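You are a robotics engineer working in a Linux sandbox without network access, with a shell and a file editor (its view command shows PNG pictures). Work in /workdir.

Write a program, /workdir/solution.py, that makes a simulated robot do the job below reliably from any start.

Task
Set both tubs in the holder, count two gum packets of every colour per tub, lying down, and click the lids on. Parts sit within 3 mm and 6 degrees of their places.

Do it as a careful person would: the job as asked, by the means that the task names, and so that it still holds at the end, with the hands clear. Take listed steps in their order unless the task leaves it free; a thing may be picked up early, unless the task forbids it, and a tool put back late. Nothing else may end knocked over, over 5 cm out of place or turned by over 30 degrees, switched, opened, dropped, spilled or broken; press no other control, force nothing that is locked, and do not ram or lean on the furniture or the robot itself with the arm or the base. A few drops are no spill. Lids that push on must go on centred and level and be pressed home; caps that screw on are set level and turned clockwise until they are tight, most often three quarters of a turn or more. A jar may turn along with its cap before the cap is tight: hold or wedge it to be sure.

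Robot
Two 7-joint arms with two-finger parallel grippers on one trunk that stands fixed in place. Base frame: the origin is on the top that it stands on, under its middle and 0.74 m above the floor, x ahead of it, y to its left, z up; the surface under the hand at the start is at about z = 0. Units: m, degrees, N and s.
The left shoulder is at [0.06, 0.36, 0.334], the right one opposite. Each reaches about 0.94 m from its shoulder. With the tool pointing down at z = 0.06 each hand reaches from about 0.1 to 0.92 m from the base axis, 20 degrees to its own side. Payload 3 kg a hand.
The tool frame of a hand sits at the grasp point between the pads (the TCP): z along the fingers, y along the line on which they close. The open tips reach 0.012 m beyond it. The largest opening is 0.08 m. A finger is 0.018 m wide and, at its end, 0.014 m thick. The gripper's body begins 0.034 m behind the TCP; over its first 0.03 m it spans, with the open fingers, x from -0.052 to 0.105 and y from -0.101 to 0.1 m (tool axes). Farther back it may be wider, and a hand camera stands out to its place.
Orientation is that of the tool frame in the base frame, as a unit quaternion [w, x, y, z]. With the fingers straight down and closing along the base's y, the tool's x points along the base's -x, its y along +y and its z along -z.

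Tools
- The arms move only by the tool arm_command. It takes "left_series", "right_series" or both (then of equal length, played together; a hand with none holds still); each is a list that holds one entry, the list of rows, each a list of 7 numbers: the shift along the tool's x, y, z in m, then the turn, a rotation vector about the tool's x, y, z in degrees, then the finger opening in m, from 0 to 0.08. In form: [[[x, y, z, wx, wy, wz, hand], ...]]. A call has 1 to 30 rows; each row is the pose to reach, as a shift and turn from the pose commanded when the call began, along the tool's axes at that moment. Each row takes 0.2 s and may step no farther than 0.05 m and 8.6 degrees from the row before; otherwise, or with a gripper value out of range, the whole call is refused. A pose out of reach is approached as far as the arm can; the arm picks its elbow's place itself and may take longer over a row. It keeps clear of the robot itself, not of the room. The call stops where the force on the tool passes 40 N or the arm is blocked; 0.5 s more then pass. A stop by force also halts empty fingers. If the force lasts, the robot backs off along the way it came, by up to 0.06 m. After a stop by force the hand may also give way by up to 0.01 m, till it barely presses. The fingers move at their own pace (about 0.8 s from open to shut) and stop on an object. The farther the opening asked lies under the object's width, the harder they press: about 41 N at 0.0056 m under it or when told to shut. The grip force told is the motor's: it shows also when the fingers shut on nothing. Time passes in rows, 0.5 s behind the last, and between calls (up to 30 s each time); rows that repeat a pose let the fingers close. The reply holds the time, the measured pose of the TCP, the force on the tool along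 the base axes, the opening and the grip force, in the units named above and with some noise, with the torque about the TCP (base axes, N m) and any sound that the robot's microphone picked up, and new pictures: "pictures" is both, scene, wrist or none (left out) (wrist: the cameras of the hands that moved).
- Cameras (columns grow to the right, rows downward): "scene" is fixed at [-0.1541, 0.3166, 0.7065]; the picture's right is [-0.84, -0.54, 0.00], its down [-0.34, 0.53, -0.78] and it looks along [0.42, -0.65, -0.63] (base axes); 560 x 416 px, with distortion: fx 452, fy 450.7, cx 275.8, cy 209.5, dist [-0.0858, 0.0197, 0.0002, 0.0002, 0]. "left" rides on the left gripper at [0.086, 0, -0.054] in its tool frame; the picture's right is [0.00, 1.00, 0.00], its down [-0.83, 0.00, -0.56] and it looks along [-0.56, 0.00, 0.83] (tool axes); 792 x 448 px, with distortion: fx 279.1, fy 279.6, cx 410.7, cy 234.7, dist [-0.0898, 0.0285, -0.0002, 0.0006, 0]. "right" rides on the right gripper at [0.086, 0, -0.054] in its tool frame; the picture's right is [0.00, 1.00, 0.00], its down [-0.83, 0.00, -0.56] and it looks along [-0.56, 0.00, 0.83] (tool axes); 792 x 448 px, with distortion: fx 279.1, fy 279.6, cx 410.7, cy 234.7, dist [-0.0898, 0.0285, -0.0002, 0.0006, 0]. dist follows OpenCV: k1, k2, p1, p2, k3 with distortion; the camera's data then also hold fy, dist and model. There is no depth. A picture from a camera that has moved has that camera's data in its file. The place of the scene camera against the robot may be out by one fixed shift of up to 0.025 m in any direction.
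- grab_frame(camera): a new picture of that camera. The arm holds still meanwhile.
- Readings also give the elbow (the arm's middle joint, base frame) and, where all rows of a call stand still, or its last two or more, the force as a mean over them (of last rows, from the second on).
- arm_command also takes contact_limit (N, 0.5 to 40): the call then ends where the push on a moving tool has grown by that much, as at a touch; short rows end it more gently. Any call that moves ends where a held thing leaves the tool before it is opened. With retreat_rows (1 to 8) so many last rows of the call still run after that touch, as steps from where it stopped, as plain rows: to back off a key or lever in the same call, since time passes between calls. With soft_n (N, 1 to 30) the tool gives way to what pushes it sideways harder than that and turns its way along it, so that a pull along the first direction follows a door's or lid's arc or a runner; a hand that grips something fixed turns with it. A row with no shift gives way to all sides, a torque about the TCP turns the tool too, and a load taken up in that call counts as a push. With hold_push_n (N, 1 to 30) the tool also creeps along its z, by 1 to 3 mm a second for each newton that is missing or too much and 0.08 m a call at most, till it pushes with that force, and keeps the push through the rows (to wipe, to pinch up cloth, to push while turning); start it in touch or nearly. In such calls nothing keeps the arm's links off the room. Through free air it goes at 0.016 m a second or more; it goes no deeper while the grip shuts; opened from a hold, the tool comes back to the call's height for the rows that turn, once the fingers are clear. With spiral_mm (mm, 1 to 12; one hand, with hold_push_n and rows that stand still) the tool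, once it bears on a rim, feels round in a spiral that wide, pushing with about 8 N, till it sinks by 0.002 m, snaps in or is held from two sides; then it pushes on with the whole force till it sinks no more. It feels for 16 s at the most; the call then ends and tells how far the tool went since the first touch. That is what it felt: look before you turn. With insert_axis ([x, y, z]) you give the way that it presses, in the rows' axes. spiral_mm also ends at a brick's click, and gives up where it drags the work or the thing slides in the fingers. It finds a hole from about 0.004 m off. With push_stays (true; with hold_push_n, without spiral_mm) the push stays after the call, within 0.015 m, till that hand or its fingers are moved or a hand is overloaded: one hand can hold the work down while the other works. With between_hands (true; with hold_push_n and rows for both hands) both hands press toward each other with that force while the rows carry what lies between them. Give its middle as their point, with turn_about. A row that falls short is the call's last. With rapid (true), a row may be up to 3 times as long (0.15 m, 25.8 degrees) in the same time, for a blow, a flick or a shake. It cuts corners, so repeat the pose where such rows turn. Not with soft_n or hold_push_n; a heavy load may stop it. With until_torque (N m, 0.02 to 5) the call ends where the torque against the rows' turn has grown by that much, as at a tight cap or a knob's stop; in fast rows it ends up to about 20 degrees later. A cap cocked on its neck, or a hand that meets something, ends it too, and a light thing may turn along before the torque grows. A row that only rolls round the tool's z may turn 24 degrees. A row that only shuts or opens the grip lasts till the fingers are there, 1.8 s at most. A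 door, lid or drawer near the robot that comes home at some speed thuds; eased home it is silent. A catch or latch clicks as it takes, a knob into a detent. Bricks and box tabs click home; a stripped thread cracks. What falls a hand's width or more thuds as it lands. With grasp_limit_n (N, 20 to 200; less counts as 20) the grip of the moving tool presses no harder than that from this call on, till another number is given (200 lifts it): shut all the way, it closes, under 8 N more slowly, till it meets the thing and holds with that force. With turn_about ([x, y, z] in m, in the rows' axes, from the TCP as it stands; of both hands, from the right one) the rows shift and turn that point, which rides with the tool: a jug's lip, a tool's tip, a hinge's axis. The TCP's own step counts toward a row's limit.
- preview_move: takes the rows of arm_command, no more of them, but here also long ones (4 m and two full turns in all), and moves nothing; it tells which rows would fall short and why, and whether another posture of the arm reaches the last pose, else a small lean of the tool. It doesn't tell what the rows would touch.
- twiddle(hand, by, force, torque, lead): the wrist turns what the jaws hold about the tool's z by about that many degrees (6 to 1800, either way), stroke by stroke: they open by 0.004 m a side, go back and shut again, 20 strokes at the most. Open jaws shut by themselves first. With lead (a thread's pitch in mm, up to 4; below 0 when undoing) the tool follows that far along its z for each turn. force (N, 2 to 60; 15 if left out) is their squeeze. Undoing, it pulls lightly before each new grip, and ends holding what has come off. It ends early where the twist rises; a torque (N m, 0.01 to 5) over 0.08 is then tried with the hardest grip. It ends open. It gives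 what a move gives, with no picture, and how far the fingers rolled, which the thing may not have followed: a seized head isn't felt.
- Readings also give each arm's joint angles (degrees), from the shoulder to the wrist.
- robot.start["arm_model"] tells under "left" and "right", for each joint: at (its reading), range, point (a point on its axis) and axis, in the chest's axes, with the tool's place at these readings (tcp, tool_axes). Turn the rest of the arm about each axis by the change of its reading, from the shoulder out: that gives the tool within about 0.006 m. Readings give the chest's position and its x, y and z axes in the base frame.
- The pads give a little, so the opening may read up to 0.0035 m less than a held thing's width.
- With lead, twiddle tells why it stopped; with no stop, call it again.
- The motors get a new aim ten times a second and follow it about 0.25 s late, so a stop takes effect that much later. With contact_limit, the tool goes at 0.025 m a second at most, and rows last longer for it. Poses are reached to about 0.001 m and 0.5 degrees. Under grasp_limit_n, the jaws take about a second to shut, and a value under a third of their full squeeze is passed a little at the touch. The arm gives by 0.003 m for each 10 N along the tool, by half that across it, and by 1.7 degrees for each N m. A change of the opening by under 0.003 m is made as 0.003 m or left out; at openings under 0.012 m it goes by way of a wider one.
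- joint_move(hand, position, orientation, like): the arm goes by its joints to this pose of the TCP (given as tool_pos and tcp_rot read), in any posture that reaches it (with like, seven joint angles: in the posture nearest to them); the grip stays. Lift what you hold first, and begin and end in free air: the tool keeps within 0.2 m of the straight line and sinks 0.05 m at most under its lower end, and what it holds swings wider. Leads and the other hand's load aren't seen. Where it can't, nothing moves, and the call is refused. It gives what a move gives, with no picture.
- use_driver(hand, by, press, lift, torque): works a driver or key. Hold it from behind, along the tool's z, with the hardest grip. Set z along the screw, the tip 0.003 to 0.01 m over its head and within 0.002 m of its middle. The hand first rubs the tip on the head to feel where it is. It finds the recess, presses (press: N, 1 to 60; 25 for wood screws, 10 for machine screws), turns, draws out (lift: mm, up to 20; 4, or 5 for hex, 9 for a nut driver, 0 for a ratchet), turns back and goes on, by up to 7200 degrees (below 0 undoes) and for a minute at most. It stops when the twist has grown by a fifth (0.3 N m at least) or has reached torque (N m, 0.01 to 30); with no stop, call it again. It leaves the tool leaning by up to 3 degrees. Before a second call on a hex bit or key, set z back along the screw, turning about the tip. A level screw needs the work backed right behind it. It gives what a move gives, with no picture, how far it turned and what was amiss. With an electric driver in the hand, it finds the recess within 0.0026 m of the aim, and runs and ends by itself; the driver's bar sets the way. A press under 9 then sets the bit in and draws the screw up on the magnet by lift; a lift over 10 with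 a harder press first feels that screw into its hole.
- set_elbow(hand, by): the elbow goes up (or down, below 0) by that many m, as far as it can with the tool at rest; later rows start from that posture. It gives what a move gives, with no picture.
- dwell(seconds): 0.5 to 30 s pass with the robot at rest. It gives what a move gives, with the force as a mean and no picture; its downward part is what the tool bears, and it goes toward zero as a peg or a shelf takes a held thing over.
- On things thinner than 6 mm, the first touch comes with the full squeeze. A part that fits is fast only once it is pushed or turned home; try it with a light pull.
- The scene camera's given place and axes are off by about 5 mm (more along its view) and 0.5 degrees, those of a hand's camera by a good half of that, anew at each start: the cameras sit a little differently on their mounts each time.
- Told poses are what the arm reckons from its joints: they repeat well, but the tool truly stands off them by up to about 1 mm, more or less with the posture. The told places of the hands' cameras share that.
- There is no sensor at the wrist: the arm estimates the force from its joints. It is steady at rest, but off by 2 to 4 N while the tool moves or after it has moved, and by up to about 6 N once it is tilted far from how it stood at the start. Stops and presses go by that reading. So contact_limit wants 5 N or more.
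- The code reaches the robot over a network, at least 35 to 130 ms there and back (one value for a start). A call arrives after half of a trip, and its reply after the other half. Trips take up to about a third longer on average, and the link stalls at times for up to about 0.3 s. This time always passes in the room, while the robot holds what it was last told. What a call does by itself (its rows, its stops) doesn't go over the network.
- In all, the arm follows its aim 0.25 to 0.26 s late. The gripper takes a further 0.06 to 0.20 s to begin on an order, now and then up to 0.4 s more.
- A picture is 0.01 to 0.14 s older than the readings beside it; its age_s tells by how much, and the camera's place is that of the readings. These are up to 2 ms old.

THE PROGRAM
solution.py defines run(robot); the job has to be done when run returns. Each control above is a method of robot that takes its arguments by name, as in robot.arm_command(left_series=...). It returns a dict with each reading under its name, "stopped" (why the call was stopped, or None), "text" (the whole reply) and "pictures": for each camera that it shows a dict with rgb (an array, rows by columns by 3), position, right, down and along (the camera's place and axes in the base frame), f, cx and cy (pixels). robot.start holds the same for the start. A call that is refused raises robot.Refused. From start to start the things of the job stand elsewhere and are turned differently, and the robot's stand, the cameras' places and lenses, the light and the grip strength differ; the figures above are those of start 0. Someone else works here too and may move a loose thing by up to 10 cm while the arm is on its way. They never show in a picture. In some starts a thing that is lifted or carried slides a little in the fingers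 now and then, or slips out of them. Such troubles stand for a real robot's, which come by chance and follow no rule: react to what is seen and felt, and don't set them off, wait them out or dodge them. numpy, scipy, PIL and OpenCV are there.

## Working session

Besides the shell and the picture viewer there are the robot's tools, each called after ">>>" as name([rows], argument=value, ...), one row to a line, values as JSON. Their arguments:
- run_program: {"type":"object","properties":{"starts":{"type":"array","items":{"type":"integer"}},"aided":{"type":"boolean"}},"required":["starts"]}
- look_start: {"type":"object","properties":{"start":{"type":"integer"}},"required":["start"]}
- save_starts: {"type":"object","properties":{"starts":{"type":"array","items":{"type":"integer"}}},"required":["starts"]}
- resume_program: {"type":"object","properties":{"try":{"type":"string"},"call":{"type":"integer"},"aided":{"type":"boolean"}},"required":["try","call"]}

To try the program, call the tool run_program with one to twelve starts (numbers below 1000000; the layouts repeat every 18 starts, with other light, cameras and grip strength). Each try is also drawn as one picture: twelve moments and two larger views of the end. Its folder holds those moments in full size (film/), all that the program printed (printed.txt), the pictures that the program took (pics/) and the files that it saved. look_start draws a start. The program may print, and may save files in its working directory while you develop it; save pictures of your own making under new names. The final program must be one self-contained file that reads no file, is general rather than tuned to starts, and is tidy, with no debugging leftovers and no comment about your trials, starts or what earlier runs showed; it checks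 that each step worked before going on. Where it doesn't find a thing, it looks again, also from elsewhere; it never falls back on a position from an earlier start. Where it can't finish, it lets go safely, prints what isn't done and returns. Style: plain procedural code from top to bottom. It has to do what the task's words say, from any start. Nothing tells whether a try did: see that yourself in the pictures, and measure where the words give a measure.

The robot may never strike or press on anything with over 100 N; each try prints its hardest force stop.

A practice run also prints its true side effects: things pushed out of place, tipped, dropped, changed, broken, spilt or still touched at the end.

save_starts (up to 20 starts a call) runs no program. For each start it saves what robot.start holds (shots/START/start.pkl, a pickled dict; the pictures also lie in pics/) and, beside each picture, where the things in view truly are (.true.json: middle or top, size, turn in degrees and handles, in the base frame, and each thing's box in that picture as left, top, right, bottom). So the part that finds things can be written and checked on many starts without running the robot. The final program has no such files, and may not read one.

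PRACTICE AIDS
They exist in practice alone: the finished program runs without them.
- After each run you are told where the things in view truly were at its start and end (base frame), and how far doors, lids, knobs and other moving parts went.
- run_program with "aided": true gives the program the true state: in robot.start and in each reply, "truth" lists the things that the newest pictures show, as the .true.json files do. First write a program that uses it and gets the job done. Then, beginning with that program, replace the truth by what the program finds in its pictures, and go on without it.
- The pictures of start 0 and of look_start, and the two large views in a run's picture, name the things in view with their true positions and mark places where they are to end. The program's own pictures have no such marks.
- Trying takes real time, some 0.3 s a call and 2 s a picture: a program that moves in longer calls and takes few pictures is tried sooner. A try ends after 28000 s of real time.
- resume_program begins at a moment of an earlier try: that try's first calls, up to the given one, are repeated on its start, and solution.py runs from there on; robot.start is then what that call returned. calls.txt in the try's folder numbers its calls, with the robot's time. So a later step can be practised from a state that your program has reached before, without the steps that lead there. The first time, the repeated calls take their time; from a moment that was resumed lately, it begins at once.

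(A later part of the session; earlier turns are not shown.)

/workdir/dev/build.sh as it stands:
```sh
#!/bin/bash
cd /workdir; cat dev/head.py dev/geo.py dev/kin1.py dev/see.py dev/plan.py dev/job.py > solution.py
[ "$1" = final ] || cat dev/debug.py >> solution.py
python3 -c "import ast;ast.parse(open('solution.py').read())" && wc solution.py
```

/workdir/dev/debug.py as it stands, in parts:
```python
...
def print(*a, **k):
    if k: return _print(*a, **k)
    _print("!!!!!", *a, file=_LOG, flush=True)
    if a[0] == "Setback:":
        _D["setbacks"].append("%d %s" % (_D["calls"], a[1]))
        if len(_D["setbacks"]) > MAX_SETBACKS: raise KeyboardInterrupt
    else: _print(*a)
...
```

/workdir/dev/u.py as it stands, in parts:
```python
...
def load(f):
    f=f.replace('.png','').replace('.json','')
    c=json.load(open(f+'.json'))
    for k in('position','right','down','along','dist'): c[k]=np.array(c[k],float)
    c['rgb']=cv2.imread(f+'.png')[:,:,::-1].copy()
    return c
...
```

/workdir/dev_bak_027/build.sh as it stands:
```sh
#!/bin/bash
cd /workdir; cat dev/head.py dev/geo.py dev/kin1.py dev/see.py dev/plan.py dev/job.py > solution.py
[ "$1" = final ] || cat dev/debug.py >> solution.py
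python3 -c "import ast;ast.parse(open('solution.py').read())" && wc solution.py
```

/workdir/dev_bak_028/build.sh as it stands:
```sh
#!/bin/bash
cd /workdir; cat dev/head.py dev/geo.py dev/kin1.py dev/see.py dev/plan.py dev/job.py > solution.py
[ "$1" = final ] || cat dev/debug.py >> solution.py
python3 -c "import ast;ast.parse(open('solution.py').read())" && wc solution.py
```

```bash
cd /workdir; sed -n 50,247p runs/030_start316/calls.txt | awk '{printf "%s%s(%.1f) ", $1,substr($4,1,1),$2-p; p=$2}'; echo; echo; grep -v "^ \|^=" runs/031_start316/log.txt | sed -n 50,135p | awk '{t=substr($2,2); printf "%s %s(%d); ", $1,$3,t-p; p=t}'
```

```text
50j(106.2) 51a(0.9) 52j(1.9) 53a(1.0) 54j(5.0) 55a(1.0) 56j(3.5) 57a(1.0) 58j(3.6) 59a(1.0) 60a(1.0) 61a(1.0) 62a(2.2) 63a(1.5) 64a(1.2) 65a(1.4) 66j(2.7) 67a(1.4) 68a(4.1) 69a(1.4) 70a(1.6) 71j(3.2) 72a(1.0) 73a(1.0) 74a(1.0) 75a(2.3) 76a(1.7) 77a(1.2) 78a(1.4) 79j(2.5) 80a(1.4) 81a(4.0) 82a(1.4) 83a(1.6) 84j(4.3) 85a(1.6) 86a(1.4) 87a(1.0) 88a(2.3) 89a(1.2) 90a(1.0) 91a(1.6) 92j(2.0) 93a(1.1) 94a(2.0) 95a(1.8) 96a(0.9) 97a(1.8) 98a(1.3) 99a(1.2) 100a(2.3) 101a(1.4) 102j(4.3) 103j(3.2) 104a(1.0) 105a(1.4) 106a(1.0) 107a(2.3) 108a(1.0) 109a(1.0) 110a(1.6) 111j(2.3) 112j(1.3) 113a(1.0) 114a(1.0) 115a(1.8) 116a(1.8) 117a(1.0) 118a(1.6) 119a(1.6) 120a(1.4) 121a(1.1) 122a(1.6) 123a(1.2) 124j(2.7) 125a(0.9) 126a(1.5) 127a(1.0) 128a(2.2) 129a(1.1) 130a(1.0) 131a(1.4) 132j(2.0) 133a(1.0) 134a(1.0) 135a(1.8) 136a(1.8) 137a(1.0) 138a(1.6) 139a(1.6) 140a(1.4) 141a(1.6) 142a(1.6) 143a(1.2) 144j(6.3) 145a(1.0) 146a(1.4) 147a(1.0) 148a(2.3) 149a(1.2) 150a(0.9) 151a(1.4) 152j(5.0) 153a(1.0) 154a(1.0) 155a(1.8) 156a(1.8) 157a(1.0) 158a(1.5) 159a(1.6) 160a(1.6) 161a(1.2) 162a(1.2) 163a(1.6) 164a(1.2) 165j(3.5) 166a(1.0) 167a(1.2) 168a(1.0) 169a(2.2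) 170a(0.9) 171a(1.0) 172a(1.4) 173j(5.2) 174a(1.0) 175a(1.0) 176a(1.8) 177a(1.8) 178a(0.9) 179a(1.6) 180a(1.4) 181a(1.2) 182a(1.4) 183a(1.6) 184a(1.2) 185j(2.7) 186a(1.0) 187a(1.6) 188a(1.0) 189a(2.2) 190a(1.2) 191a(0.9) 192a(1.6) 193j(5.0) 194a(1.0) 195a(1.0) 196a(1.8) 197a(1.8) 198a(1.0) 199a(1.6) 200a(1.4) 201a(1.2) 202a(1.2) 203a(1.5) 204a(1.4) 205j(2.7) 206a(1.0) 207a(1.4) 208a(1.0) 209a(2.2) 210a(1.2) 211a(0.9) 212a(1.4) 213j(4.9) 214a(1.0) 215a(1.0) 216a(1.8) 217a(1.8) 218a(1.0) 219a(1.6) 220a(1.4) 221a(1.4) 222a(1.2) 223a(1.4) 224a(1.5) 225a(1.4) 226j(2.5) 227a(1.0) 228a(1.2) 229a(1.0) 230a(2.2) 231a(1.3) 232a(0.9) 233a(1.4) 234j(5.0) 235a(1.0) 236a(1.0) 237a(1.8) 238a(1.8) 239a(1.0) 240a(1.6) 241a(1.2) 242a(1.3) 243a(1.6) 244a(1.4) 245j(5.4) 246a(1.0) 247a(1.4) 

50 hop<travel(112); 51 snap<views_from(1); 52 hop<travel(2); 53 snap<views_from(1); 54 hop<travel(3); 55 snap<views_from(1); 56 hop<travel(4); 57 snap<views_from(1); 58 hop<travel(3); 59 snap<come_down(1); 60 come_down<take(2); 61 snap<come_down(1); 62 take<fetch(2); 63 shut<take(1); 64 take<fetch(1); 65 rise<take(2); 66 hop<travel(3); 67 seat_tub<keep_trying(1); 68 lower<seat_tub(4); 69 let_go<seat_tub(2); 70 rise<seat_tub(1); 71 hop<travel(3); 72 snap<come_down(1); 73 come_down<take(1); 74 snap<come_down(1); 75 take<fetch(2); 76 shut<take(2); 77 take<fetch(1); 78 rise<take(2); 79 hop<travel(2); 80 seat_tub<keep_trying(2); 81 lower<seat_tub(4); 82 let_go<seat_tub(1); 83 rise<seat_tub(1); 84 hop<travel(5); 85 snap<come_down(1); 86 come_down<take(2); 87 snap<come_down(1); 88 take<fetch(2); 89 shut<take(1); 90 take<fetch(1); 91 rise<take(2); 92 hop<travel(1); 93 feel_down<pass_rim(1); 94 feel_down<pass_rim(2); 95 join_row<add_packet(2); 96 feel_down<join_row(1); 97 feel_down<join_row(1); 98 join_row<add_packet(1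); 99 let_go<add_packet(2); 100 add_packet<keep_trying(1); 101 snap<add_packet(1); 102 hop<travel(3); 103 hop<travel(2); 104 snap<come_down(1); 105 come_down<take(2); 106 snap<come_down(0); 107 take<fetch(3); 108 shut<take(1); 109 take<fetch(1); 110 rise<take(2); 111 hop<travel(1); 112 hop<travel(2); 113 snap<join_row(1); 114 feel_down<pass_rim(1); 115 feel_down<pass_rim(2); 116 join_row<add_packet(2); 117 feel_down<join_row(1); 118 feel_down<join_row(1); 119 join_row<add_packet(2); 120 join_row<add_packet(1); 121 let_go<add_packet(1); 122 add_packet<keep_trying(2); 123 snap<add_packet(1); 124 hop<travel(3); 125 snap<come_down(1); 126 come_down<take(1); 127 snap<come_down(1); 128 take<fetch(3); 129 shut<take(1); 130 take<fetch(1); 131 rise<take(1); 132 hop<travel(2); 133 snap<join_row(1); 134 feel_down<pass_rim(1); 135 feel_down<pass_rim(2); 
```

```bash
cd /workdir; cat > solution.py <<'EOF'
def run(robot):
    print([line for line in robot.start["text"].split("\n") if not line.startswith(("right", "chest", "left_elb", "left joints"))])
EOF
```

```text
(no output)
```

>>> resume_program(try="030_start316", call=98)

```text
start 316: the program ran to its end; ended at 194 s after 0 calls; force stops 0; side effects: portion teal is still touched; picture: runs/033_start316/film.png
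truly, at the start (base frame, m): clear gum tub middle [0.482, 0.265, 0.033], turned 39.0 degrees; thick gum packet middle [0.208, -0.293, 0.019], turned -7.0 degrees; thick gum packet middle [0.202, -0.338, 0.019], turned -7.0 degrees; thick gum packet middle [0.28, 0.017, 0.019], turned 25.0 degrees; thick gum packet middle [0.312, 0.133, 0.019], turned 25.0 degrees; thick gum packet middle [0.332, 0.091, 0.019], turned 25.0 degrees; thick gum packet middle [0.351, 0.049, 0.019], turned 25.0 degrees; thick gum packet middle [0.242, 0.1, 0.019], turned 25.0 degrees; clear gum tub middle [0.432, -0.248, 0.033], turned 5.0 degrees; thick gum packet middle [0.192, -0.43, 0.019], turned -7.0 degrees; thick gum packet middle [0.269, -0.439, 0.019], turned -7.0 degrees; thick gum packet middle [0.285, -0.302, 0.019], turned -7.0 degrees; thick gum packet middle [0.28, -0.347, 0.019], turned -7.0 degrees; thick gum packet middle [0.197, -0.384, 0.019], turned -7.0 degrees; thick gum packet middle [0.275, -0.393, 0.019], turned -7.0 degrees; thick gum packet middle [0.261, 0.058, 0.019], turned 25.0 degrees
truly, at the end (base frame, m): clear gum tub middle [0.321, -0.182, 0.041], turned -90.0 degrees; thick gum packet middle [0.32, -0.179, 0.03], turned 0.0 degrees; thick gum packet middle [0.28, 0.017, 0.019], turned 25.0 degrees; thick gum packet middle [0.332, 0.091, 0.019], turned 25.0 degrees; thick gum packet middle [0.351, 0.049, 0.019], turned 25.0 degrees; thick gum packet middle [0.222, 0.142, 0.019], turned 25.0 degrees; thick gum packet middle [0.242, 0.1, 0.019], turned 25.0 degrees; clear gum tub middle [0.32, -0.077, 0.041], turned 90.0 degrees; thick gum packet middle [0.269, -0.439, 0.019], turned -7.0 degrees; thick gum packet middle [0.285, -0.301, 0.019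], turned -7.0 degrees; thick gum packet middle [0.28, -0.347, 0.019], turned -7.0 degrees; thick gum packet middle [0.275, -0.393, 0.019], turned -7.0 degrees; thick gum packet middle [0.261, 0.058, 0.019], turned 25.0 degrees; red tub lid middle [0.463, -0.088, 0.008], turned 157.0 degrees; red tub lid middle [0.444, -0.549, 0.008], turned 40.0 degrees; wooden gum rack middle [0.239, -0.366, 0.007], turned -97.0 degrees
['t: 193.6', 'left_tool_pos: [0.3208, -0.1793, 0.0458]', 'left_tcp_rot: [-0.008, 0.998, 0.004, -0.068]', 'left_ft_force: [1.1, 1.8, -0.4]', 'left_wrist_torque: [-0.23, -0.05, 0.05]', 'left_opening: 0.007', 'left_gripper_force: 43.5', 'left_joint angles: [46.6, 37.7, 16.6, 111.7, -6.3, 36.7, -114.1]']
```

>>> resume_program(try="030_start316", call=160)

```text
start 316: the program ran to its end; ended at 295 s after 0 calls; force stops 1, the hardest at 40 N; side effects: portion white is still touched; picture: runs/034_start316/film.png
truly, at the start (base frame, m): clear gum tub middle [0.482, 0.265, 0.033], turned 39.0 degrees; thick gum packet middle [0.208, -0.293, 0.019], turned -7.0 degrees; thick gum packet middle [0.202, -0.338, 0.019], turned -7.0 degrees; thick gum packet middle [0.28, 0.017, 0.019], turned 25.0 degrees; thick gum packet middle [0.312, 0.133, 0.019], turned 25.0 degrees; thick gum packet middle [0.332, 0.091, 0.019], turned 25.0 degrees; thick gum packet middle [0.351, 0.049, 0.019], turned 25.0 degrees; thick gum packet middle [0.242, 0.1, 0.019], turned 25.0 degrees; clear gum tub middle [0.432, -0.248, 0.033], turned 5.0 degrees; thick gum packet middle [0.192, -0.43, 0.019], turned -7.0 degrees; thick gum packet middle [0.269, -0.439, 0.019], turned -7.0 degrees; thick gum packet middle [0.285, -0.302, 0.019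], turned -7.0 degrees; thick gum packet middle [0.28, -0.347, 0.019], turned -7.0 degrees; thick gum packet middle [0.197, -0.384, 0.019], turned -7.0 degrees; thick gum packet middle [0.275, -0.393, 0.019], turned -7.0 degrees; thick gum packet middle [0.261, 0.058, 0.019], turned 25.0 degrees
truly, at the end (base frame, m): clear gum tub middle [0.321, -0.181, 0.041], turned -90.0 degrees; thick gum packet middle [0.321, -0.149, 0.023], turned 0.0 degrees; thick gum packet middle [0.205, -0.341, 0.019], turned -9.0 degrees; thick gum packet middle [0.28, 0.017, 0.019], turned 25.0 degrees; thick gum packet middle [0.332, 0.091, 0.019], turned 25.0 degrees; thick gum packet middle [0.351, 0.049, 0.019], turned 25.0 degrees; thick gum packet middle [0.321, -0.189, 0.032], turned -180.0 degrees; clear gum tub middle [0.32, -0.077, 0.041], turned 90.0 degrees; thick gum packet middle [0.192, -0.432, 0.019], turned -8.0 degrees; thick gum packet middle [0.319, -0.157, 0.023], turned 0.0 degrees; thick gum packet middle [0.286, -0.306, 0.019], turned -8.0 degrees; thick gum packet middle [0.319, -0.165, 0.023], turned 0.0 degrees; thick gum packet middle [0.198, -0.386, 0.019], turned -8.0 degrees; thick gum packet middle [0.276, -0.397, 0.019], turned -8.0 degrees; thick gum packet middle [0.261, 0.058, 0.019], turned 25.0 degrees; red tub lid middle [0.463, -0.088, 0.008], turned 157.0 degrees
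['t: 295.2', 'left_tool_pos: [0.3218, -0.1885, 0.0475]', 'left_tcp_rot: [0.0, -0.003, 1.0, -0.025]', 'left_ft_force: [-0.2, 0.8, 0.6]', 'left_wrist_torque: [-0.08, 0.01, 0.15]', 'left_opening: 0.007', 'left_gripper_force: 43.5', 'left_joint angles: [53.3, 35.9, 10.5, 115.1, -10.4, 27.2, 71.3]', 'stops so far: 1, the hardest at 40 N']
```

>>> resume_program(try="030_start316", call=120)

```text
start 316: the program ran to its end; ended at 230 s after 0 calls; force stops 1, the hardest at 40 N; side effects: portion teal is still touched; portion teal is still touched; picture: runs/035_start316/film.png
truly, at the start (base frame, m): clear gum tub middle [0.482, 0.265, 0.033], turned 39.0 degrees; thick gum packet middle [0.208, -0.293, 0.019], turned -7.0 degrees; thick gum packet middle [0.202, -0.338, 0.019], turned -7.0 degrees; thick gum packet middle [0.28, 0.017, 0.019], turned 25.0 degrees; thick gum packet middle [0.312, 0.133, 0.019], turned 25.0 degrees; thick gum packet middle [0.332, 0.091, 0.019], turned 25.0 degrees; thick gum packet middle [0.351, 0.049, 0.019], turned 25.0 degrees; thick gum packet middle [0.242, 0.1, 0.019], turned 25.0 degrees; clear gum tub middle [0.432, -0.248, 0.033], turned 5.0 degrees; thick gum packet middle [0.192, -0.43, 0.019], turned -7.0 degrees; thick gum packet middle [0.269, -0.439, 0.019], turned -7.0 degrees; thick gum packet middle [0.285, -0.302, 0.019], turned -7.0 degrees; thick gum packet middle [0.28, -0.347, 0.019], turned -7.0 degrees; thick gum packet middle [0.197, -0.384, 0.019], turned -7.0 degrees; thick gum packet middle [0.275, -0.393, 0.019], turned -7.0 degrees; thick gum packet middle [0.261, 0.058, 0.019], turned 25.0 degrees
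truly, at the end (base frame, m): clear gum tub middle [0.321, -0.182, 0.041], turned -90.0 degrees; thick gum packet middle [0.321, -0.166, 0.022], turned 0.0 degrees; thick gum packet middle [0.205, -0.341, 0.019], turned -9.0 degrees; thick gum packet middle [0.28, 0.017, 0.019], turned 25.0 degrees; thick gum packet middle [0.332, 0.091, 0.019], turned 25.0 degrees; thick gum packet middle [0.351, 0.049, 0.019], turned 25.0 degrees; thick gum packet middle [0.242, 0.1, 0.019], turned 25.0 degrees; clear gum tub middle [0.32, -0.077, 0.041], turned 90.0 degrees; thick gum packet middle [0.192, -0.432, 0.019], turned -8.0 degrees; thick gum packet middle [0.32, -0.179, 0.028], turned 0.0 degrees; thick gum packet middle [0.286, -0.306, 0.019], turned -8.0 degrees; thick gum packet middle [0.281, -0.351, 0.019], turned -8.0 degrees; thick gum packet middle [0.198, -0.386, 0.019], turned -8.0 degrees; thick gum packet middle [0.276, -0.397, 0.019], turned -8.0 degrees; thick gum packet middle [0.261, 0.058, 0.019], turned 25.0 degrees; red tub lid middle [0.463, -0.088, 0.008], turned 157.0 degrees
['t: 230.1', 'left_tool_pos: [0.3204, -0.179, 0.0451]', 'left_tcp_rot: [-0.003, -0.003, 1.0, 0.011]', 'left_ft_force: [0.4, 0.5, 0.6]', 'left_wrist_torque: [0.1, -0.12, 0.07]', 'left_opening: 0.0068', 'left_gripper_force: 43.5', 'left_joint angles: [53.9, 35.9, 10.1, 114.2, -11.7, 32.0, 72.6]', 'stops so far: 1, the hardest at 40 N']
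```

>>> resume_program(try="030_start316", call=141)

```text
start 316: the program ran to its end; ended at 261 s after 0 calls; force stops 0; side effects: portion teal is still touched; picture: runs/036_start316/film.png
truly, at the start (base frame, m): clear gum tub middle [0.482, 0.265, 0.033], turned 39.0 degrees; thick gum packet middle [0.208, -0.293, 0.019], turned -7.0 degrees; thick gum packet middle [0.202, -0.338, 0.019], turned -7.0 degrees; thick gum packet middle [0.28, 0.017, 0.019], turned 25.0 degrees; thick gum packet middle [0.312, 0.133, 0.019], turned 25.0 degrees; thick gum packet middle [0.332, 0.091, 0.019], turned 25.0 degrees; thick gum packet middle [0.351, 0.049, 0.019], turned 25.0 degrees; thick gum packet middle [0.242, 0.1, 0.019], turned 25.0 degrees; clear gum tub middle [0.432, -0.248, 0.033], turned 5.0 degrees; thick gum packet middle [0.192, -0.43, 0.019], turned -7.0 degrees; thick gum packet middle [0.269, -0.439, 0.019], turned -7.0 degrees; thick gum packet middle [0.285, -0.302, 0.019], turned -7.0 degrees; thick gum packet middle [0.28, -0.347, 0.019], turned -7.0 degrees; thick gum packet middle [0.197, -0.384, 0.019], turned -7.0 degrees; thick gum packet middle [0.275, -0.393, 0.019], turned -7.0 degrees; thick gum packet middle [0.261, 0.058, 0.019], turned 25.0 degrees
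truly, at the end (base frame, m): clear gum tub middle [0.321, -0.182, 0.041], turned -90.0 degrees; thick gum packet middle [0.321, -0.15, 0.022], turned 0.0 degrees; thick gum packet middle [0.28, 0.017, 0.019], turned 25.0 degrees; thick gum packet middle [0.332, 0.091, 0.019], turned 25.0 degrees; thick gum packet middle [0.351, 0.049, 0.019], turned 25.0 degrees; thick gum packet middle [0.242, 0.1, 0.019], turned 25.0 degrees; clear gum tub middle [0.32, -0.077, 0.041], turned 90.0 degrees; thick gum packet middle [0.319, -0.165, 0.022], turned 0.0 degrees; thick gum packet middle [0.286, -0.306, 0.019], turned -8.0 degrees; thick gum packet middle [0.319, -0.179, 0.022], turned 0.0 degrees; thick gum packet middle [0.276, -0.397, 0.019], turned -8.0 degrees; thick gum packet middle [0.261, 0.058, 0.019], turned 25.0 degrees; red tub lid middle [0.463, -0.088, 0.008], turned 157.0 degrees; red tub lid middle [0.444, -0.549, 0.008], turned 40.0 degrees; wooden gum rack middle [0.24, -0.369, 0.007], turned -98.0 degrees; wooden gum rack middle [0.287, 0.096, 0.007], turned -65.0 degrees
['t: 260.6', 'left_tool_pos: [0.3214, -0.1788, 0.045]', 'left_tcp_rot: [-0.001, -0.001, 1.0, 0.009]', 'left_ft_force: [-0.5, 1.3, 2.9]', 'left_mean force: [-0.4, 1.01, 2.29]', 'left_wrist_torque: [0.02, -0.19, 0.01]', 'left_opening: 0.012', 'left_gripper_force: 0.5', 'left_joint angles: [53.2, 36.0, 10.7, 114.2, -12.7, 31.9, 72.9]', 'stops so far: 1, the hardest at 40 N']
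```

>>> resume_program(try="030_start316", call=108)

```text
start 316: the program ran to its end; ended at 213 s after 0 calls; force stops 1, the hardest at 40 N; side effects: portion teal is still touched; picture: runs/037_start316/film.png
truly, at the start (base frame, m): clear gum tub middle [0.482, 0.265, 0.033], turned 39.0 degrees; thick gum packet middle [0.208, -0.293, 0.019], turned -7.0 degrees; thick gum packet middle [0.202, -0.338, 0.019], turned -7.0 degrees; thick gum packet middle [0.28, 0.017, 0.019], turned 25.0 degrees; thick gum packet middle [0.312, 0.133, 0.019], turned 25.0 degrees; thick gum packet middle [0.332, 0.091, 0.019], turned 25.0 degrees; thick gum packet middle [0.351, 0.049, 0.019], turned 25.0 degrees; thick gum packet middle [0.242, 0.1, 0.019], turned 25.0 degrees; clear gum tub middle [0.432, -0.248, 0.033], turned 5.0 degrees; thick gum packet middle [0.192, -0.43, 0.019], turned -7.0 degrees; thick gum packet middle [0.269, -0.439, 0.019], turned -7.0 degrees; thick gum packet middle [0.285, -0.302, 0.019], turned -7.0 degrees; thick gum packet middle [0.28, -0.347, 0.019], turned -7.0 degrees; thick gum packet middle [0.197, -0.384, 0.019], turned -7.0 degrees; thick gum packet middle [0.275, -0.393, 0.019], turned -7.0 degrees; thick gum packet middle [0.261, 0.058, 0.019], turned 25.0 degrees
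truly, at the end (base frame, m): clear gum tub middle [0.321, -0.182, 0.041], turned -90.0 degrees; thick gum packet middle [0.321, -0.177, 0.023], turned -1.0 degrees; thick gum packet middle [0.205, -0.341, 0.019], turned -9.0 degrees; thick gum packet middle [0.28, 0.017, 0.019], turned 25.0 degrees; thick gum packet middle [0.312, 0.133, 0.019], turned 25.0 degrees; thick gum packet middle [0.332, 0.091, 0.019], turned 25.0 degrees; thick gum packet middle [0.351, 0.049, 0.019], turned 25.0 degrees; thick gum packet middle [0.222, 0.142, 0.019], turned 25.0 degrees; thick gum packet middle [0.242, 0.1, 0.019], turned 25.0 degrees; clear gum tub middle [0.32, -0.077, 0.041], turned 90.0 degrees; thick gum packet middle [0.192, -0.432, 0.019], turned -8.0 degrees; thick gum packet middle [0.27, -0.442, 0.02], turned -6.0 degrees; thick gum packet middle [0.286, -0.306, 0.019], turned -8.0 degrees; thick gum packet middle [0.281, -0.351, 0.019], turned -8.0 degrees; thick gum packet middle [0.198, -0.386, 0.019], turned -8.0 degrees; thick gum packet middle [0.277, -0.397, 0.019], turned -8.0 degrees
['t: 212.7', 'left_tool_pos: [0.2706, -0.4385, 0.0363]', 'left_tcp_rot: [-0.002, 0.054, 0.994, -0.096]', 'left_ft_force: [0.3, 1.6, 0.5]', 'left_mean force: [-0.2, 1.45, 2.03]', 'left_wrist_torque: [0.01, -0.18, 0.14]', 'left_opening: 0.0068', 'left_gripper_force: 44.4', 'left_joint angles: [56.0, 83.4, 47.3, 41.7, -50.0, 57.8, 80.7]', 'stops so far: 1, the hardest at 40 N', 'stopped in row 1 (left hand): the force on the tool passed its limit at 40 N (the readings are from after the stop); the commanded pose is now the measured one']
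```

>>> resume_program(try="030_start316", call=110)

```text
start 316: the program ran to its end; ended at 215 s after 0 calls; force stops 1, the hardest at 40 N; side effects: portion teal is still touched; picture: runs/038_start316/film.png
truly, at the start (base frame, m): clear gum tub middle [0.482, 0.265, 0.033], turned 39.0 degrees; thick gum packet middle [0.208, -0.293, 0.019], turned -7.0 degrees; thick gum packet middle [0.202, -0.338, 0.019], turned -7.0 degrees; thick gum packet middle [0.28, 0.017, 0.019], turned 25.0 degrees; thick gum packet middle [0.312, 0.133, 0.019], turned 25.0 degrees; thick gum packet middle [0.332, 0.091, 0.019], turned 25.0 degrees; thick gum packet middle [0.351, 0.049, 0.019], turned 25.0 degrees; thick gum packet middle [0.242, 0.1, 0.019], turned 25.0 degrees; clear gum tub middle [0.432, -0.248, 0.033], turned 5.0 degrees; thick gum packet middle [0.192, -0.43, 0.019], turned -7.0 degrees; thick gum packet middle [0.269, -0.439, 0.019], turned -7.0 degrees; thick gum packet middle [0.285, -0.302, 0.019], turned -7.0 degrees; thick gum packet middle [0.28, -0.347, 0.019], turned -7.0 degrees; thick gum packet middle [0.197, -0.384, 0.019], turned -7.0 degrees; thick gum packet middle [0.275, -0.393, 0.019], turned -7.0 degrees; thick gum packet middle [0.261, 0.058, 0.019], turned 25.0 degrees
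truly, at the end (base frame, m): clear gum tub middle [0.321, -0.182, 0.041], turned -90.0 degrees; thick gum packet middle [0.321, -0.177, 0.023], turned -1.0 degrees; thick gum packet middle [0.205, -0.341, 0.019], turned -9.0 degrees; thick gum packet middle [0.222, 0.142, 0.019], turned 25.0 degrees; thick gum packet middle [0.242, 0.1, 0.019], turned 25.0 degrees; clear gum tub middle [0.32, -0.077, 0.041], turned 90.0 degrees; thick gum packet middle [0.192, -0.432, 0.019], turned -8.0 degrees; thick gum packet middle [0.27, -0.441, 0.123], turned -6.0 degrees; thick gum packet middle [0.286, -0.306, 0.019], turned -8.0 degrees; thick gum packet middle [0.281, -0.351, 0.019], turned -8.0 degrees; thick gum packet middle [0.198, -0.386, 0.019], turned -8.0 degrees; thick gum packet middle [0.276, -0.397, 0.019], turned -8.0 degrees; red tub lid middle [0.444, -0.549, 0.008], turned 40.0 degrees; wooden gum rack middle [0.24, -0.369, 0.007], turned -98.0 degrees; gum tub leaflet middle [0.631, -0.184, 0.133], turned -91.0 degrees
['t: 215.3', 'left_tool_pos: [0.2704, -0.4383, 0.14]', 'left_tcp_rot: [-0.006, 0.054, 0.994, -0.095]', 'left_ft_force: [-0.2, 1.3, 0.4]', 'left_wrist_torque: [-0.2, -0.08, 0.28]', 'left_opening: 0.0068', 'left_gripper_force: 43.5', 'left_joint angles: [52.6, 72.1, 48.8, 49.2, -46.5, 63.2, 82.2]', 'stops so far: 1, the hardest at 40 N']
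```

```bash
cd /workdir; dev/build.sh; sed -n 205,400p dev/plan.py
```

```text
 1921 12594 97598 solution.py


# ---------------------------------------------------------------- choosing grips

def grip(penalty, opening, width, z, turn, pitch=0, roll=0, x=0.0, y=0.0, sink=0.0):
    """tool: the hand's pose in the thing's frame. sink: how much lower the fingertips are to meet the ground.
    hold: the thing's pose in the hand, once the pads have squared it."""
    return {"penalty": penalty, "opening": opening, "width": width, "tool": down(z, turn, pitch, roll, x, y), "sink": sink,
            "hold": inv(down(z - sink, turn, pitch, 0, x, y)), "name": (opening, turn, pitch, roll, x, y)}


def plain_grips(kind):
    """Grips with which a thing can go straight to its place."""
    if kind in ROW:
        return [grip(abs(pitch) / 4 + abs(roll) / 6, 0.028, 0.008, 0.0265, turn, pitch, roll)
                for turn in (0, 180) for pitch in (0, 8, -8, 14, -14) for roll in (0, 6, -6, 11, -11)]
    if kind in FLAT:
        return [grip(abs(pitch) / 3 + (opening < 0.04), opening, 0.021, 0.024, turn, pitch, sink=0.012)
                for turn in (0, 180) for pitch in (0, 8, -8) for opening in (0.042, 0.032)]
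    z, pitches = {"tub": (0.052, (0, 10, -10, 20, -20)), "lid": (0.02, (0, 10, -10))}[kind]
    return [grip(abs(pitch) / 8 + abs(x) * 100 + (opening < 0.08), opening, 0.058, z, turn, pitch, 0, x)
            for turn in (0, 180) for pitch in pitches for x in (0, 0.01, -0.01) for opening in (0.08, 0.07)]


def turning_grips(kind):
    """Grips at the edges all round a tub or a lid, across its width and, for a tub, from floor to rim."""
    half, grips = np.array(MODELS[kind]["size"]) / 2, []
    for across, depth in ((frame(), 0.012), (frame("x", 90), 0.004))[:2 if kind == "tub" else 1]:
        for pitch in range(0, 360, 15):
            for turn in (0, 180):
                tool = across @ down(0, turn, pitch)
                way, width = tool[:3, 2].round(3), 2 * half @ abs(tool[:3, 1])
                inset = np.minimum(2 * half - 0.002 - abs(tool[:3, :3]) @ (0.009, 0, 0.012), depth)
                tool = moved(*(0, 0, half[2]) - np.sign(way) * (half - inset)) @ tool
                grips.append({"penalty": 0, "opening": 0.08, "width": width, "tool": tool, "sink": 0, "hold": inv(tool), "name": (depth, turn, pitch)})
    return grips


def slides(thing):
    return (thing["kind"] in SLID or tipped(thing["pose"])) and lies_flat(thing)


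def awkward_grips(thing, slide):
    """Grips that serve only to move a thing to where it is easier to get at. A rack is slid by one of its blocks, other things under the fingertips."""
    kind, leans = thing["kind"], (0, 15, -15, 28, -28, 40, -40)
    if kind == "rack":
        return [grip(abs(pitch) / 12 + abs(x) * 15, 0.06, 0.05, 0.0205, turn, pitch, 0, x, y)
                for x in (0, 0.046, -0.046, 0.084, -0.084) for y in (0.039, -0.039) for turn in (0, 180) for pitch in leans[:5]]
    if slide:
        middle = box_of(thing)[0]
        top = inv(thing["pose"]) @ levelled(middle, 2 * middle[2, 3])
        tips = [grip(abs(pitch) / 10 + abs(x) * 60, 0.02, 0, 0.012, turn, pitch, 0, x)
                for turn in range(0, 360, 20) for pitch in leans[:3] for x in (0, 0.015, -0.015)]
        return [{**tip, "tool": top @ tip["tool"]} for tip in tips]
    if tipped(thing["pose"]):
        return turning_grips(kind)
    if kind in ROW:
        return ([grip(abs(pitch) / 20 + abs(roll) / 8 + abs(x) * 50, 0.028, 0.008, 0.0225, turn, pitch, roll, x)
                 for turn in (0, 180) for pitch in leans for roll in (0, 11, -11) for x in (0, 0.015, -0.015)]
                + [grip(2 + abs(pitch) / 20, 0.064, 0.046, 0.0225, turn, pitch) for turn in (90, 270) for pitch in leans])
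    if kind in FLAT:
        return [grip(abs(pitch) / 10 + abs(x) * 50, width + 0.016, width, 0.024, turn + flip, pitch, 0, x, sink=0.012)
                for turn, width, x in ((0, 0.021, 0), (0, 0.021, 0.013), (0, 0.021, -0.013), (90, 0.046, 0)) for flip in (0, 180) for pitch in leans[:3]]
    if kind == "tub":
        return ([grip(abs(pitch) / 20 + abs(x) * 50, 0.074, 0.058, 0.054, turn, pitch, 0, x)
                 for turn in (0, 180) for pitch in leans for x in (0, 0.02, -0.02)]
                + [grip(2 + abs(pitch) / 20, 0.026, 0.003, 0.057, turn + flip, pitch, 0, side * x, side * y)
                   for turn, x, y in ((0, 0, 0.0275), (90, 0.0375, 0)) for flip in (0, 180) for side in (1, -1) for pitch in leans[:5]])
    return [grip(abs(pitch) / 20 + abs(x) * 50, 0.074, 0.058, 0.02, turn, pitch, 0, x)
            for turn in (0, 180) for pitch in leans for x in (0, 0.015, -0.015, 0.03, -0.03)]


def approaches(tool):
    """Ways down to a pose, as (penalty, [hover, ready, pose]): from straight above, or from the side away from a foot."""
    foot = min(ARM_FOOT.values(), key=lambda foot: norm(tool[:2, 3] - foot[:2]))
    away = (tool[:2, 3] - foot[:2]) / norm(tool[:2, 3] - foot[:2])
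    return [(shift * 20, [moved(*away * shift, max(HOVER - tool[2, 3], 0.07)) @ tool, moved(z=READY) @ tool, tool])
            for shift in ((0, 0.04, 0.08) if norm(tool[:2, 3] - foot[:2]) < 0.3 else (0,))]


def filled_in(stops):
    return [stops[0]] + [pose for a, b in zip(stops, stops[1:]) for pose in between(a, b, 3)]


def steep(tool):
    return tool[2, 2] < -0.4


def hand_change(hand):
    return float(norm(ARMS[hand]["joints"] - PARKED) < 30)


def plan_pick(thing, grips, limit, onward):
    """The easiest way to take the thing, counting the cost of what is to follow; None if all cost more than the limit."""
    boxes, options, later = obstacles(thing), [], {}
    for grip in (grip for grip in grips if steep(thing["pose"] @ grip["tool"])):
        for penalty, stops in approaches(thing["pose"] @ grip["tool"]):
            cost = grip["penalty"] + penalty + squeeze(tool_room(filled_in(stops), grip["opening"], boxes).min())
            options += [(cost + hand_change(hand), hand, grip, stops, (hand, grip["name"], penalty)) for hand in HANDS]
    best = None
    for cost, hand, grip, stops, name in sorted(options, key=lambda option: option[0]):
        held = (hand, grip["hold"].tobytes())
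        if cost + later.get(held, 0) < limit and name not in thing.get("failed", ()):
            joints, effort = best_posture(hand, stops, boxes)
            if cost + effort < limit and held not in later:
                later[held] = onward(hand, grip)
            cost += effort + later.get(held, 0)
            if cost < limit:
                limit, best = cost, {"thing": thing, "hand": hand, "grip": grip, "joints": joints, "name": name, "cost": cost}
    return best


def on_table(pose, opening):
    """A goal. touches: the things that the hand may come near there. opening: the fingers' as they let go."""
    return {"pose": pose, "touches": [], "opening": opening, "hover": HOVER}


def plan_put(hand, thing, hold, goal):
    """The easier of the two ways round to bring a held thing down on the goal."""
    boxes = obstacles(thing, *goal["touches"])
    ways = []
    for turn in (0, 180):
        tool = goal["pose"] @ frame("z", turn) @ inv(hold)
        stops = [moved(z=max(goal["hover"] - tool[2, 3], 0.04)) @ tool, tool]
        cost = squeeze(tool_room(filled_in(stops), goal["opening"], boxes, {"thing": thing, "hold": hold}).min()) if steep(tool) else np.inf
        joints, effort = best_posture(hand, stops, boxes) if np.isfinite(cost) else (None, np.inf)
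        ways.append({"turn": turn, "joints": joints, "cost": float(cost + effort)})
    return min(ways, key=lambda way: way["cost"])


def plan_delivery(things, goals, limit):
    """The easiest way to bring one of the things straight to one of the goals."""
    best = None
    for thing in things:
        for goal in goals:
            way = plan_pick(thing, plain_grips(thing["kind"]), limit, lambda hand, grip: plan_put(hand, thing, grip["hold"], goal)["cost"])
            if way:
                limit, best = way["cost"], {**way, "goal": goal}
    return best


def place(thing, pose):
    """Notes a thing's new pose; what stands on it goes along."""
    for rider in THINGS:
        if rider.get("on") is thing:
            place(rider, pose @ inv(thing["pose"]) @ rider["pose"])
    thing["pose"] = pose


def table_room(thing, poses):
    """How far the thing would keep from each of the others and from the table's edge, at each of these poses."""
    length, width, height = MODELS[thing["kind"]]["size"]
    levels = (0, height / 2, height) if tipped(poses[0]) else (height / 2,)
    points = np.concatenate([grid(np.linspace(-length, length, 13) / 2, np.linspace(-width, width, 11) / 2, z).reshape(-1, 3) for z in levels])
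    points = np.array([apply(pose, points) for pose in poses])
    riders = [other for other in THINGS if other.get("on") is thing]
    tabs = [(holder["pose"], HOLDER_TABS) for holder in things_of("holder")]
    gaps = [box_gaps(points, 0, [box]) for box in obstacles(thing, *riders) + FOOT_BOXES + tabs]
    return np.array(gaps + [points[..., 0].min(1) - TABLE["area"][0], points[..., 1].min(1) - TABLE["area"][2]]).T


def slide_places(thing):
    """Poses to which the thing can be slid, the handiest first."""
    pose, middle = thing["pose"], box_of(thing)[0][:3, 3]
    steps = [(abs(far - 0.033) + abs(turn) * 0.0008, frame("z", turn, middle + apply(frame("z", way), (far, 0, 0))) @ moved(*-middle) @ pose)
             for far in (0.02, 0.033, 0.055, 0.08, 0.12, 0.17) for way in range(0, 360, 30) for turn in (0, 18, -18, 40, -40)]
    least = np.minimum(table_room(thing, [pose]) - 0.001, 0.006)
    return [goal for _, goal in sorted(steps, key=lambda step: step[0]) if (table_room(thing, between(pose, goal, 6)) > least).all()]


def free_places(thing, near):
    """Poses on the bare table with room all round for the thing, the nearest first."""
    spots = [frame("z", turn, (x, y, 0)) for x in np.arange(0.2, 0.6, 0.05) for y in np.arange(-0.7, 0.7, 0.05) for turn in (0, 90, 45, 135)]
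    return sorted((spot for spot, room in zip(spots, table_room(thing, spots).min(1)) if room > 0.035), key=lambda spot: apart(spot, near))[::3]


def resting_poses(thing, lies, near):
    """Poses at free places of the table in which the thing lies in one of these ways."""
    length, width, height = MODELS[thing["kind"]]["size"]
    lies = [moved(z=-apply(lie, block(length, width, -height / 2, height / 2))[:, 2].min()) @ lie @ moved(z=-height / 2) for lie in lies]
    spots = free_places(thing, near)[:60]
    return [spot @ frame("z", turn) @ lie for lie in lies for spot in spots for turn in (0, 180)]


def resting_place(hand, thing, hold, opening, poses):
    """The first of these poses in which the hand can easily set the thing down, or None."""
    return next((pose for pose in poses if plan_put(hand, thing, hold, on_table(pose, opening))["cost"] < 8), None)


def plan_turning(thing, lies):
    """A way to take a thing that has tipped over and to set it down in one of these lies."""
    def onward(hand, grip):
        pose = places[hand, grip["name"]] = resting_place(hand, thing, grip["hold"], grip["opening"], poses)
        return np.inf if pose is None else sum(8 * (1 - abs((at @ grip["tool"])[2, 2])) ** 2 for at in (thing["pose"], pose))

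    for lie in lies:
```

```bash
cd /workdir; grep -h "== come_down ('\(green\|orange\|purple\|white\)" runs/02[4-9]*/log.txt runs/031*/log.txt | sed -E "s/.*\('(left|right)', \(([^)]*)\), ([0-9.]+)\).*/\2/" | awk -F', ' '{print $3, $4}' | sort | uniq -c | sort -rn
```

```text
    536 0 0
     79 14 0
     58 0 6
     46 -14 0
     37 0 -6
     26 -8 0
     15 14 -6
     15 14 -11
     15 -14 -11
     14 0 11
     13 0 -11
     10 8 0
      8 -14 -6
      6 14 11
      6 -8 11
      5 -14 6
      4 8 -11
      4 -14 11
      1 14 6
      1 -8 6
      1 -8 -11
```

```bash
cd /workdir; cat > dev/tubpics.py <<'EOF'
"""Montage of the last look into each tub for the runs given (works on final builds: uses only pics/)."""
import sys, json, glob, cv2, numpy as np
tiles=[]
for run in sorted(glob.glob('runs/'+sys.argv[1])):
    last={}
    for f in sorted(glob.glob(run+'/pics/*.json')):
        if 'true' in f or 'scene' in f: continue
        d=json.load(open(f)); dn,al=np.array(d['down']),np.array(d['along'])
        x=-0.83*dn-0.56*al; z=-0.56*dn+0.83*al
        tcp=np.array(d['position'])-0.086*x+0.054*z
        if abs(tcp[2]-0.125)<0.003:
            key=next((k for k in last if np.hypot(k[0]-tcp[0],k[1]-tcp[1])<0.02),(round(tcp[0],3),round(tcp[1],3)))
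            last.setdefault(key,[]).append((f,d,tcp))
    for key,l in sorted(last.items(),key=lambda kv:-len(kv[1]))[:2]:
        f,d,tcp=l[-1]; im=cv2.imread(f[:-5]+'.png')
        p=np.array([key[0],key[1],0.03])-d['position']
        u,v=(int(d['cx']+d['f']*(p@d['right'])/(p@d['along'])),int(d['cy']+d['f']*(p@d['down'])/(p@d['along'])))
        t=cv2.resize(im[max(v-65,0):v+55,u-90:u+90],(270,180),interpolation=cv2.INTER_CUBIC)
        t=np.clip(t*(150/max(np.percentile(t,85),1)),0,255).astype(np.uint8)
        cv2.putText(t,run.split('start')[1]+' '+f.split('/')[-1][:3]+' n%d'%len(l),(3,14),0,0.5,(0,255,255),1); tiles.append(t)
while len(tiles)%6: tiles.append(tiles[0]*0)
cv2.imwrite('v/a.png',np.vstack([np.hstack(tiles[i:i+6]) for i in range(0,len(tiles),6)]))
EOF
python3 dev/tubpics.py '030*'
```

```text
(no output)
```

View /workdir/v/a.png

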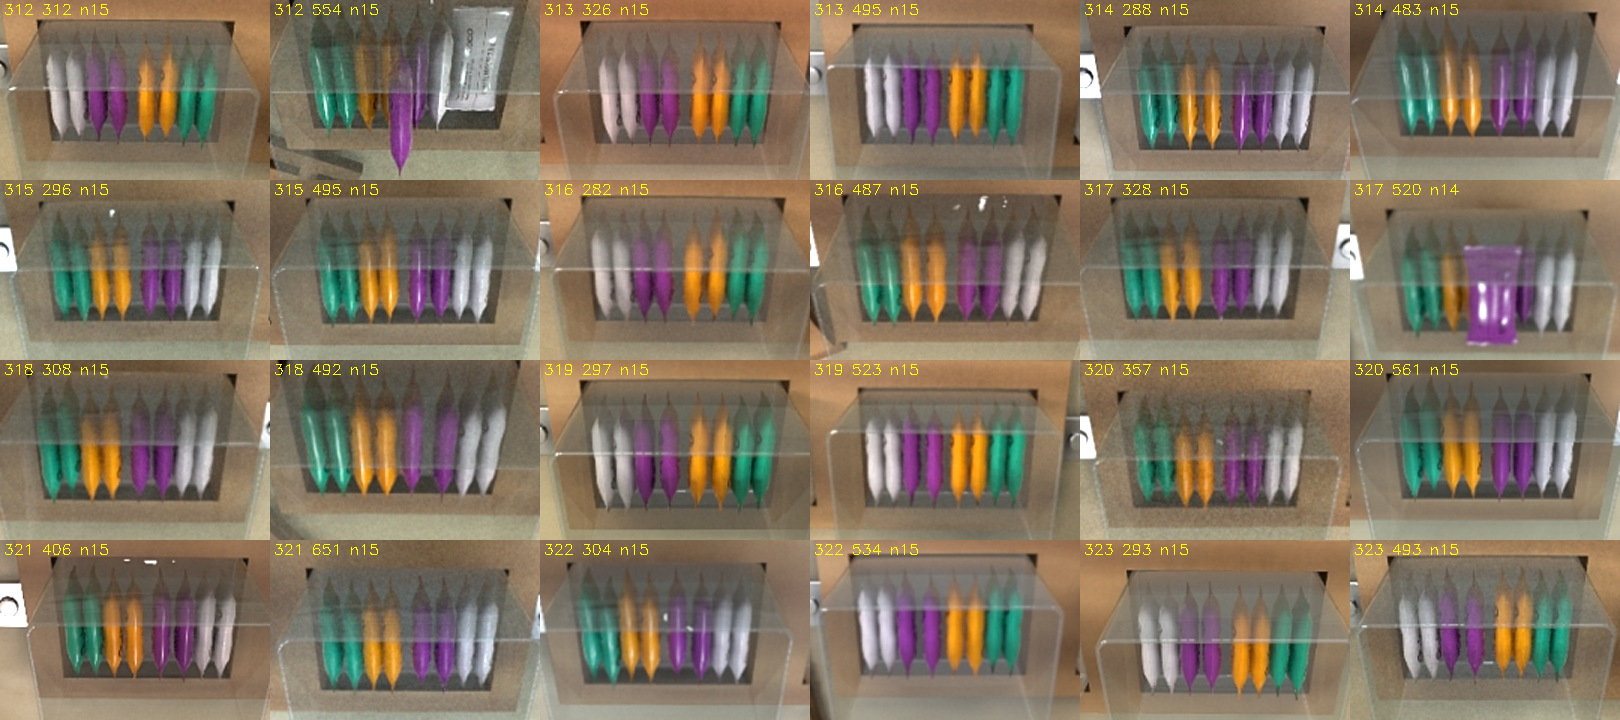

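```bash
cd /workdir; cat > dev/ends.py <<'EOF'
import sys, glob, cv2, numpy as np
tiles=[]
for run in sorted(glob.glob('runs/'+sys.argv[1])):
    im=cv2.imread(sorted(glob.glob(run+'/film/*.png'))[-1]); h,w=im.shape[:2]
    b,g,r=[im[...,i].astype(float) for i in range(3)]
    m=cv2.blur(((r>1.9*g)&(r>1.9*b)&(r>70)).astype(np.float32),(45,45)); v,u=np.unravel_index(m.argmax(),m.shape)
    u,v=int(np.clip(u,100,w-100)),int(np.clip(v+5,75,h-75))
    t=cv2.resize(im[v-75:v+75,u-100:u+100],(400,300),interpolation=cv2.INTER_CUBIC)
    t=np.clip(t*(170/max(np.percentile(t,85),1)),0,255).astype(np.uint8)
    cv2.putText(t,run.split('start')[1],(3,16),0,0.6,(0,255,255),2); tiles.append(t)
while len(tiles)%4: tiles.append(tiles[0]*0)
cv2.imwrite('v/a.png',np.vstack([np.hstack(tiles[i:i+4]) for i in range(0,len(tiles),4)]))
EOF
python3 dev/ends.py '030*'
```

```text
(no output)
```

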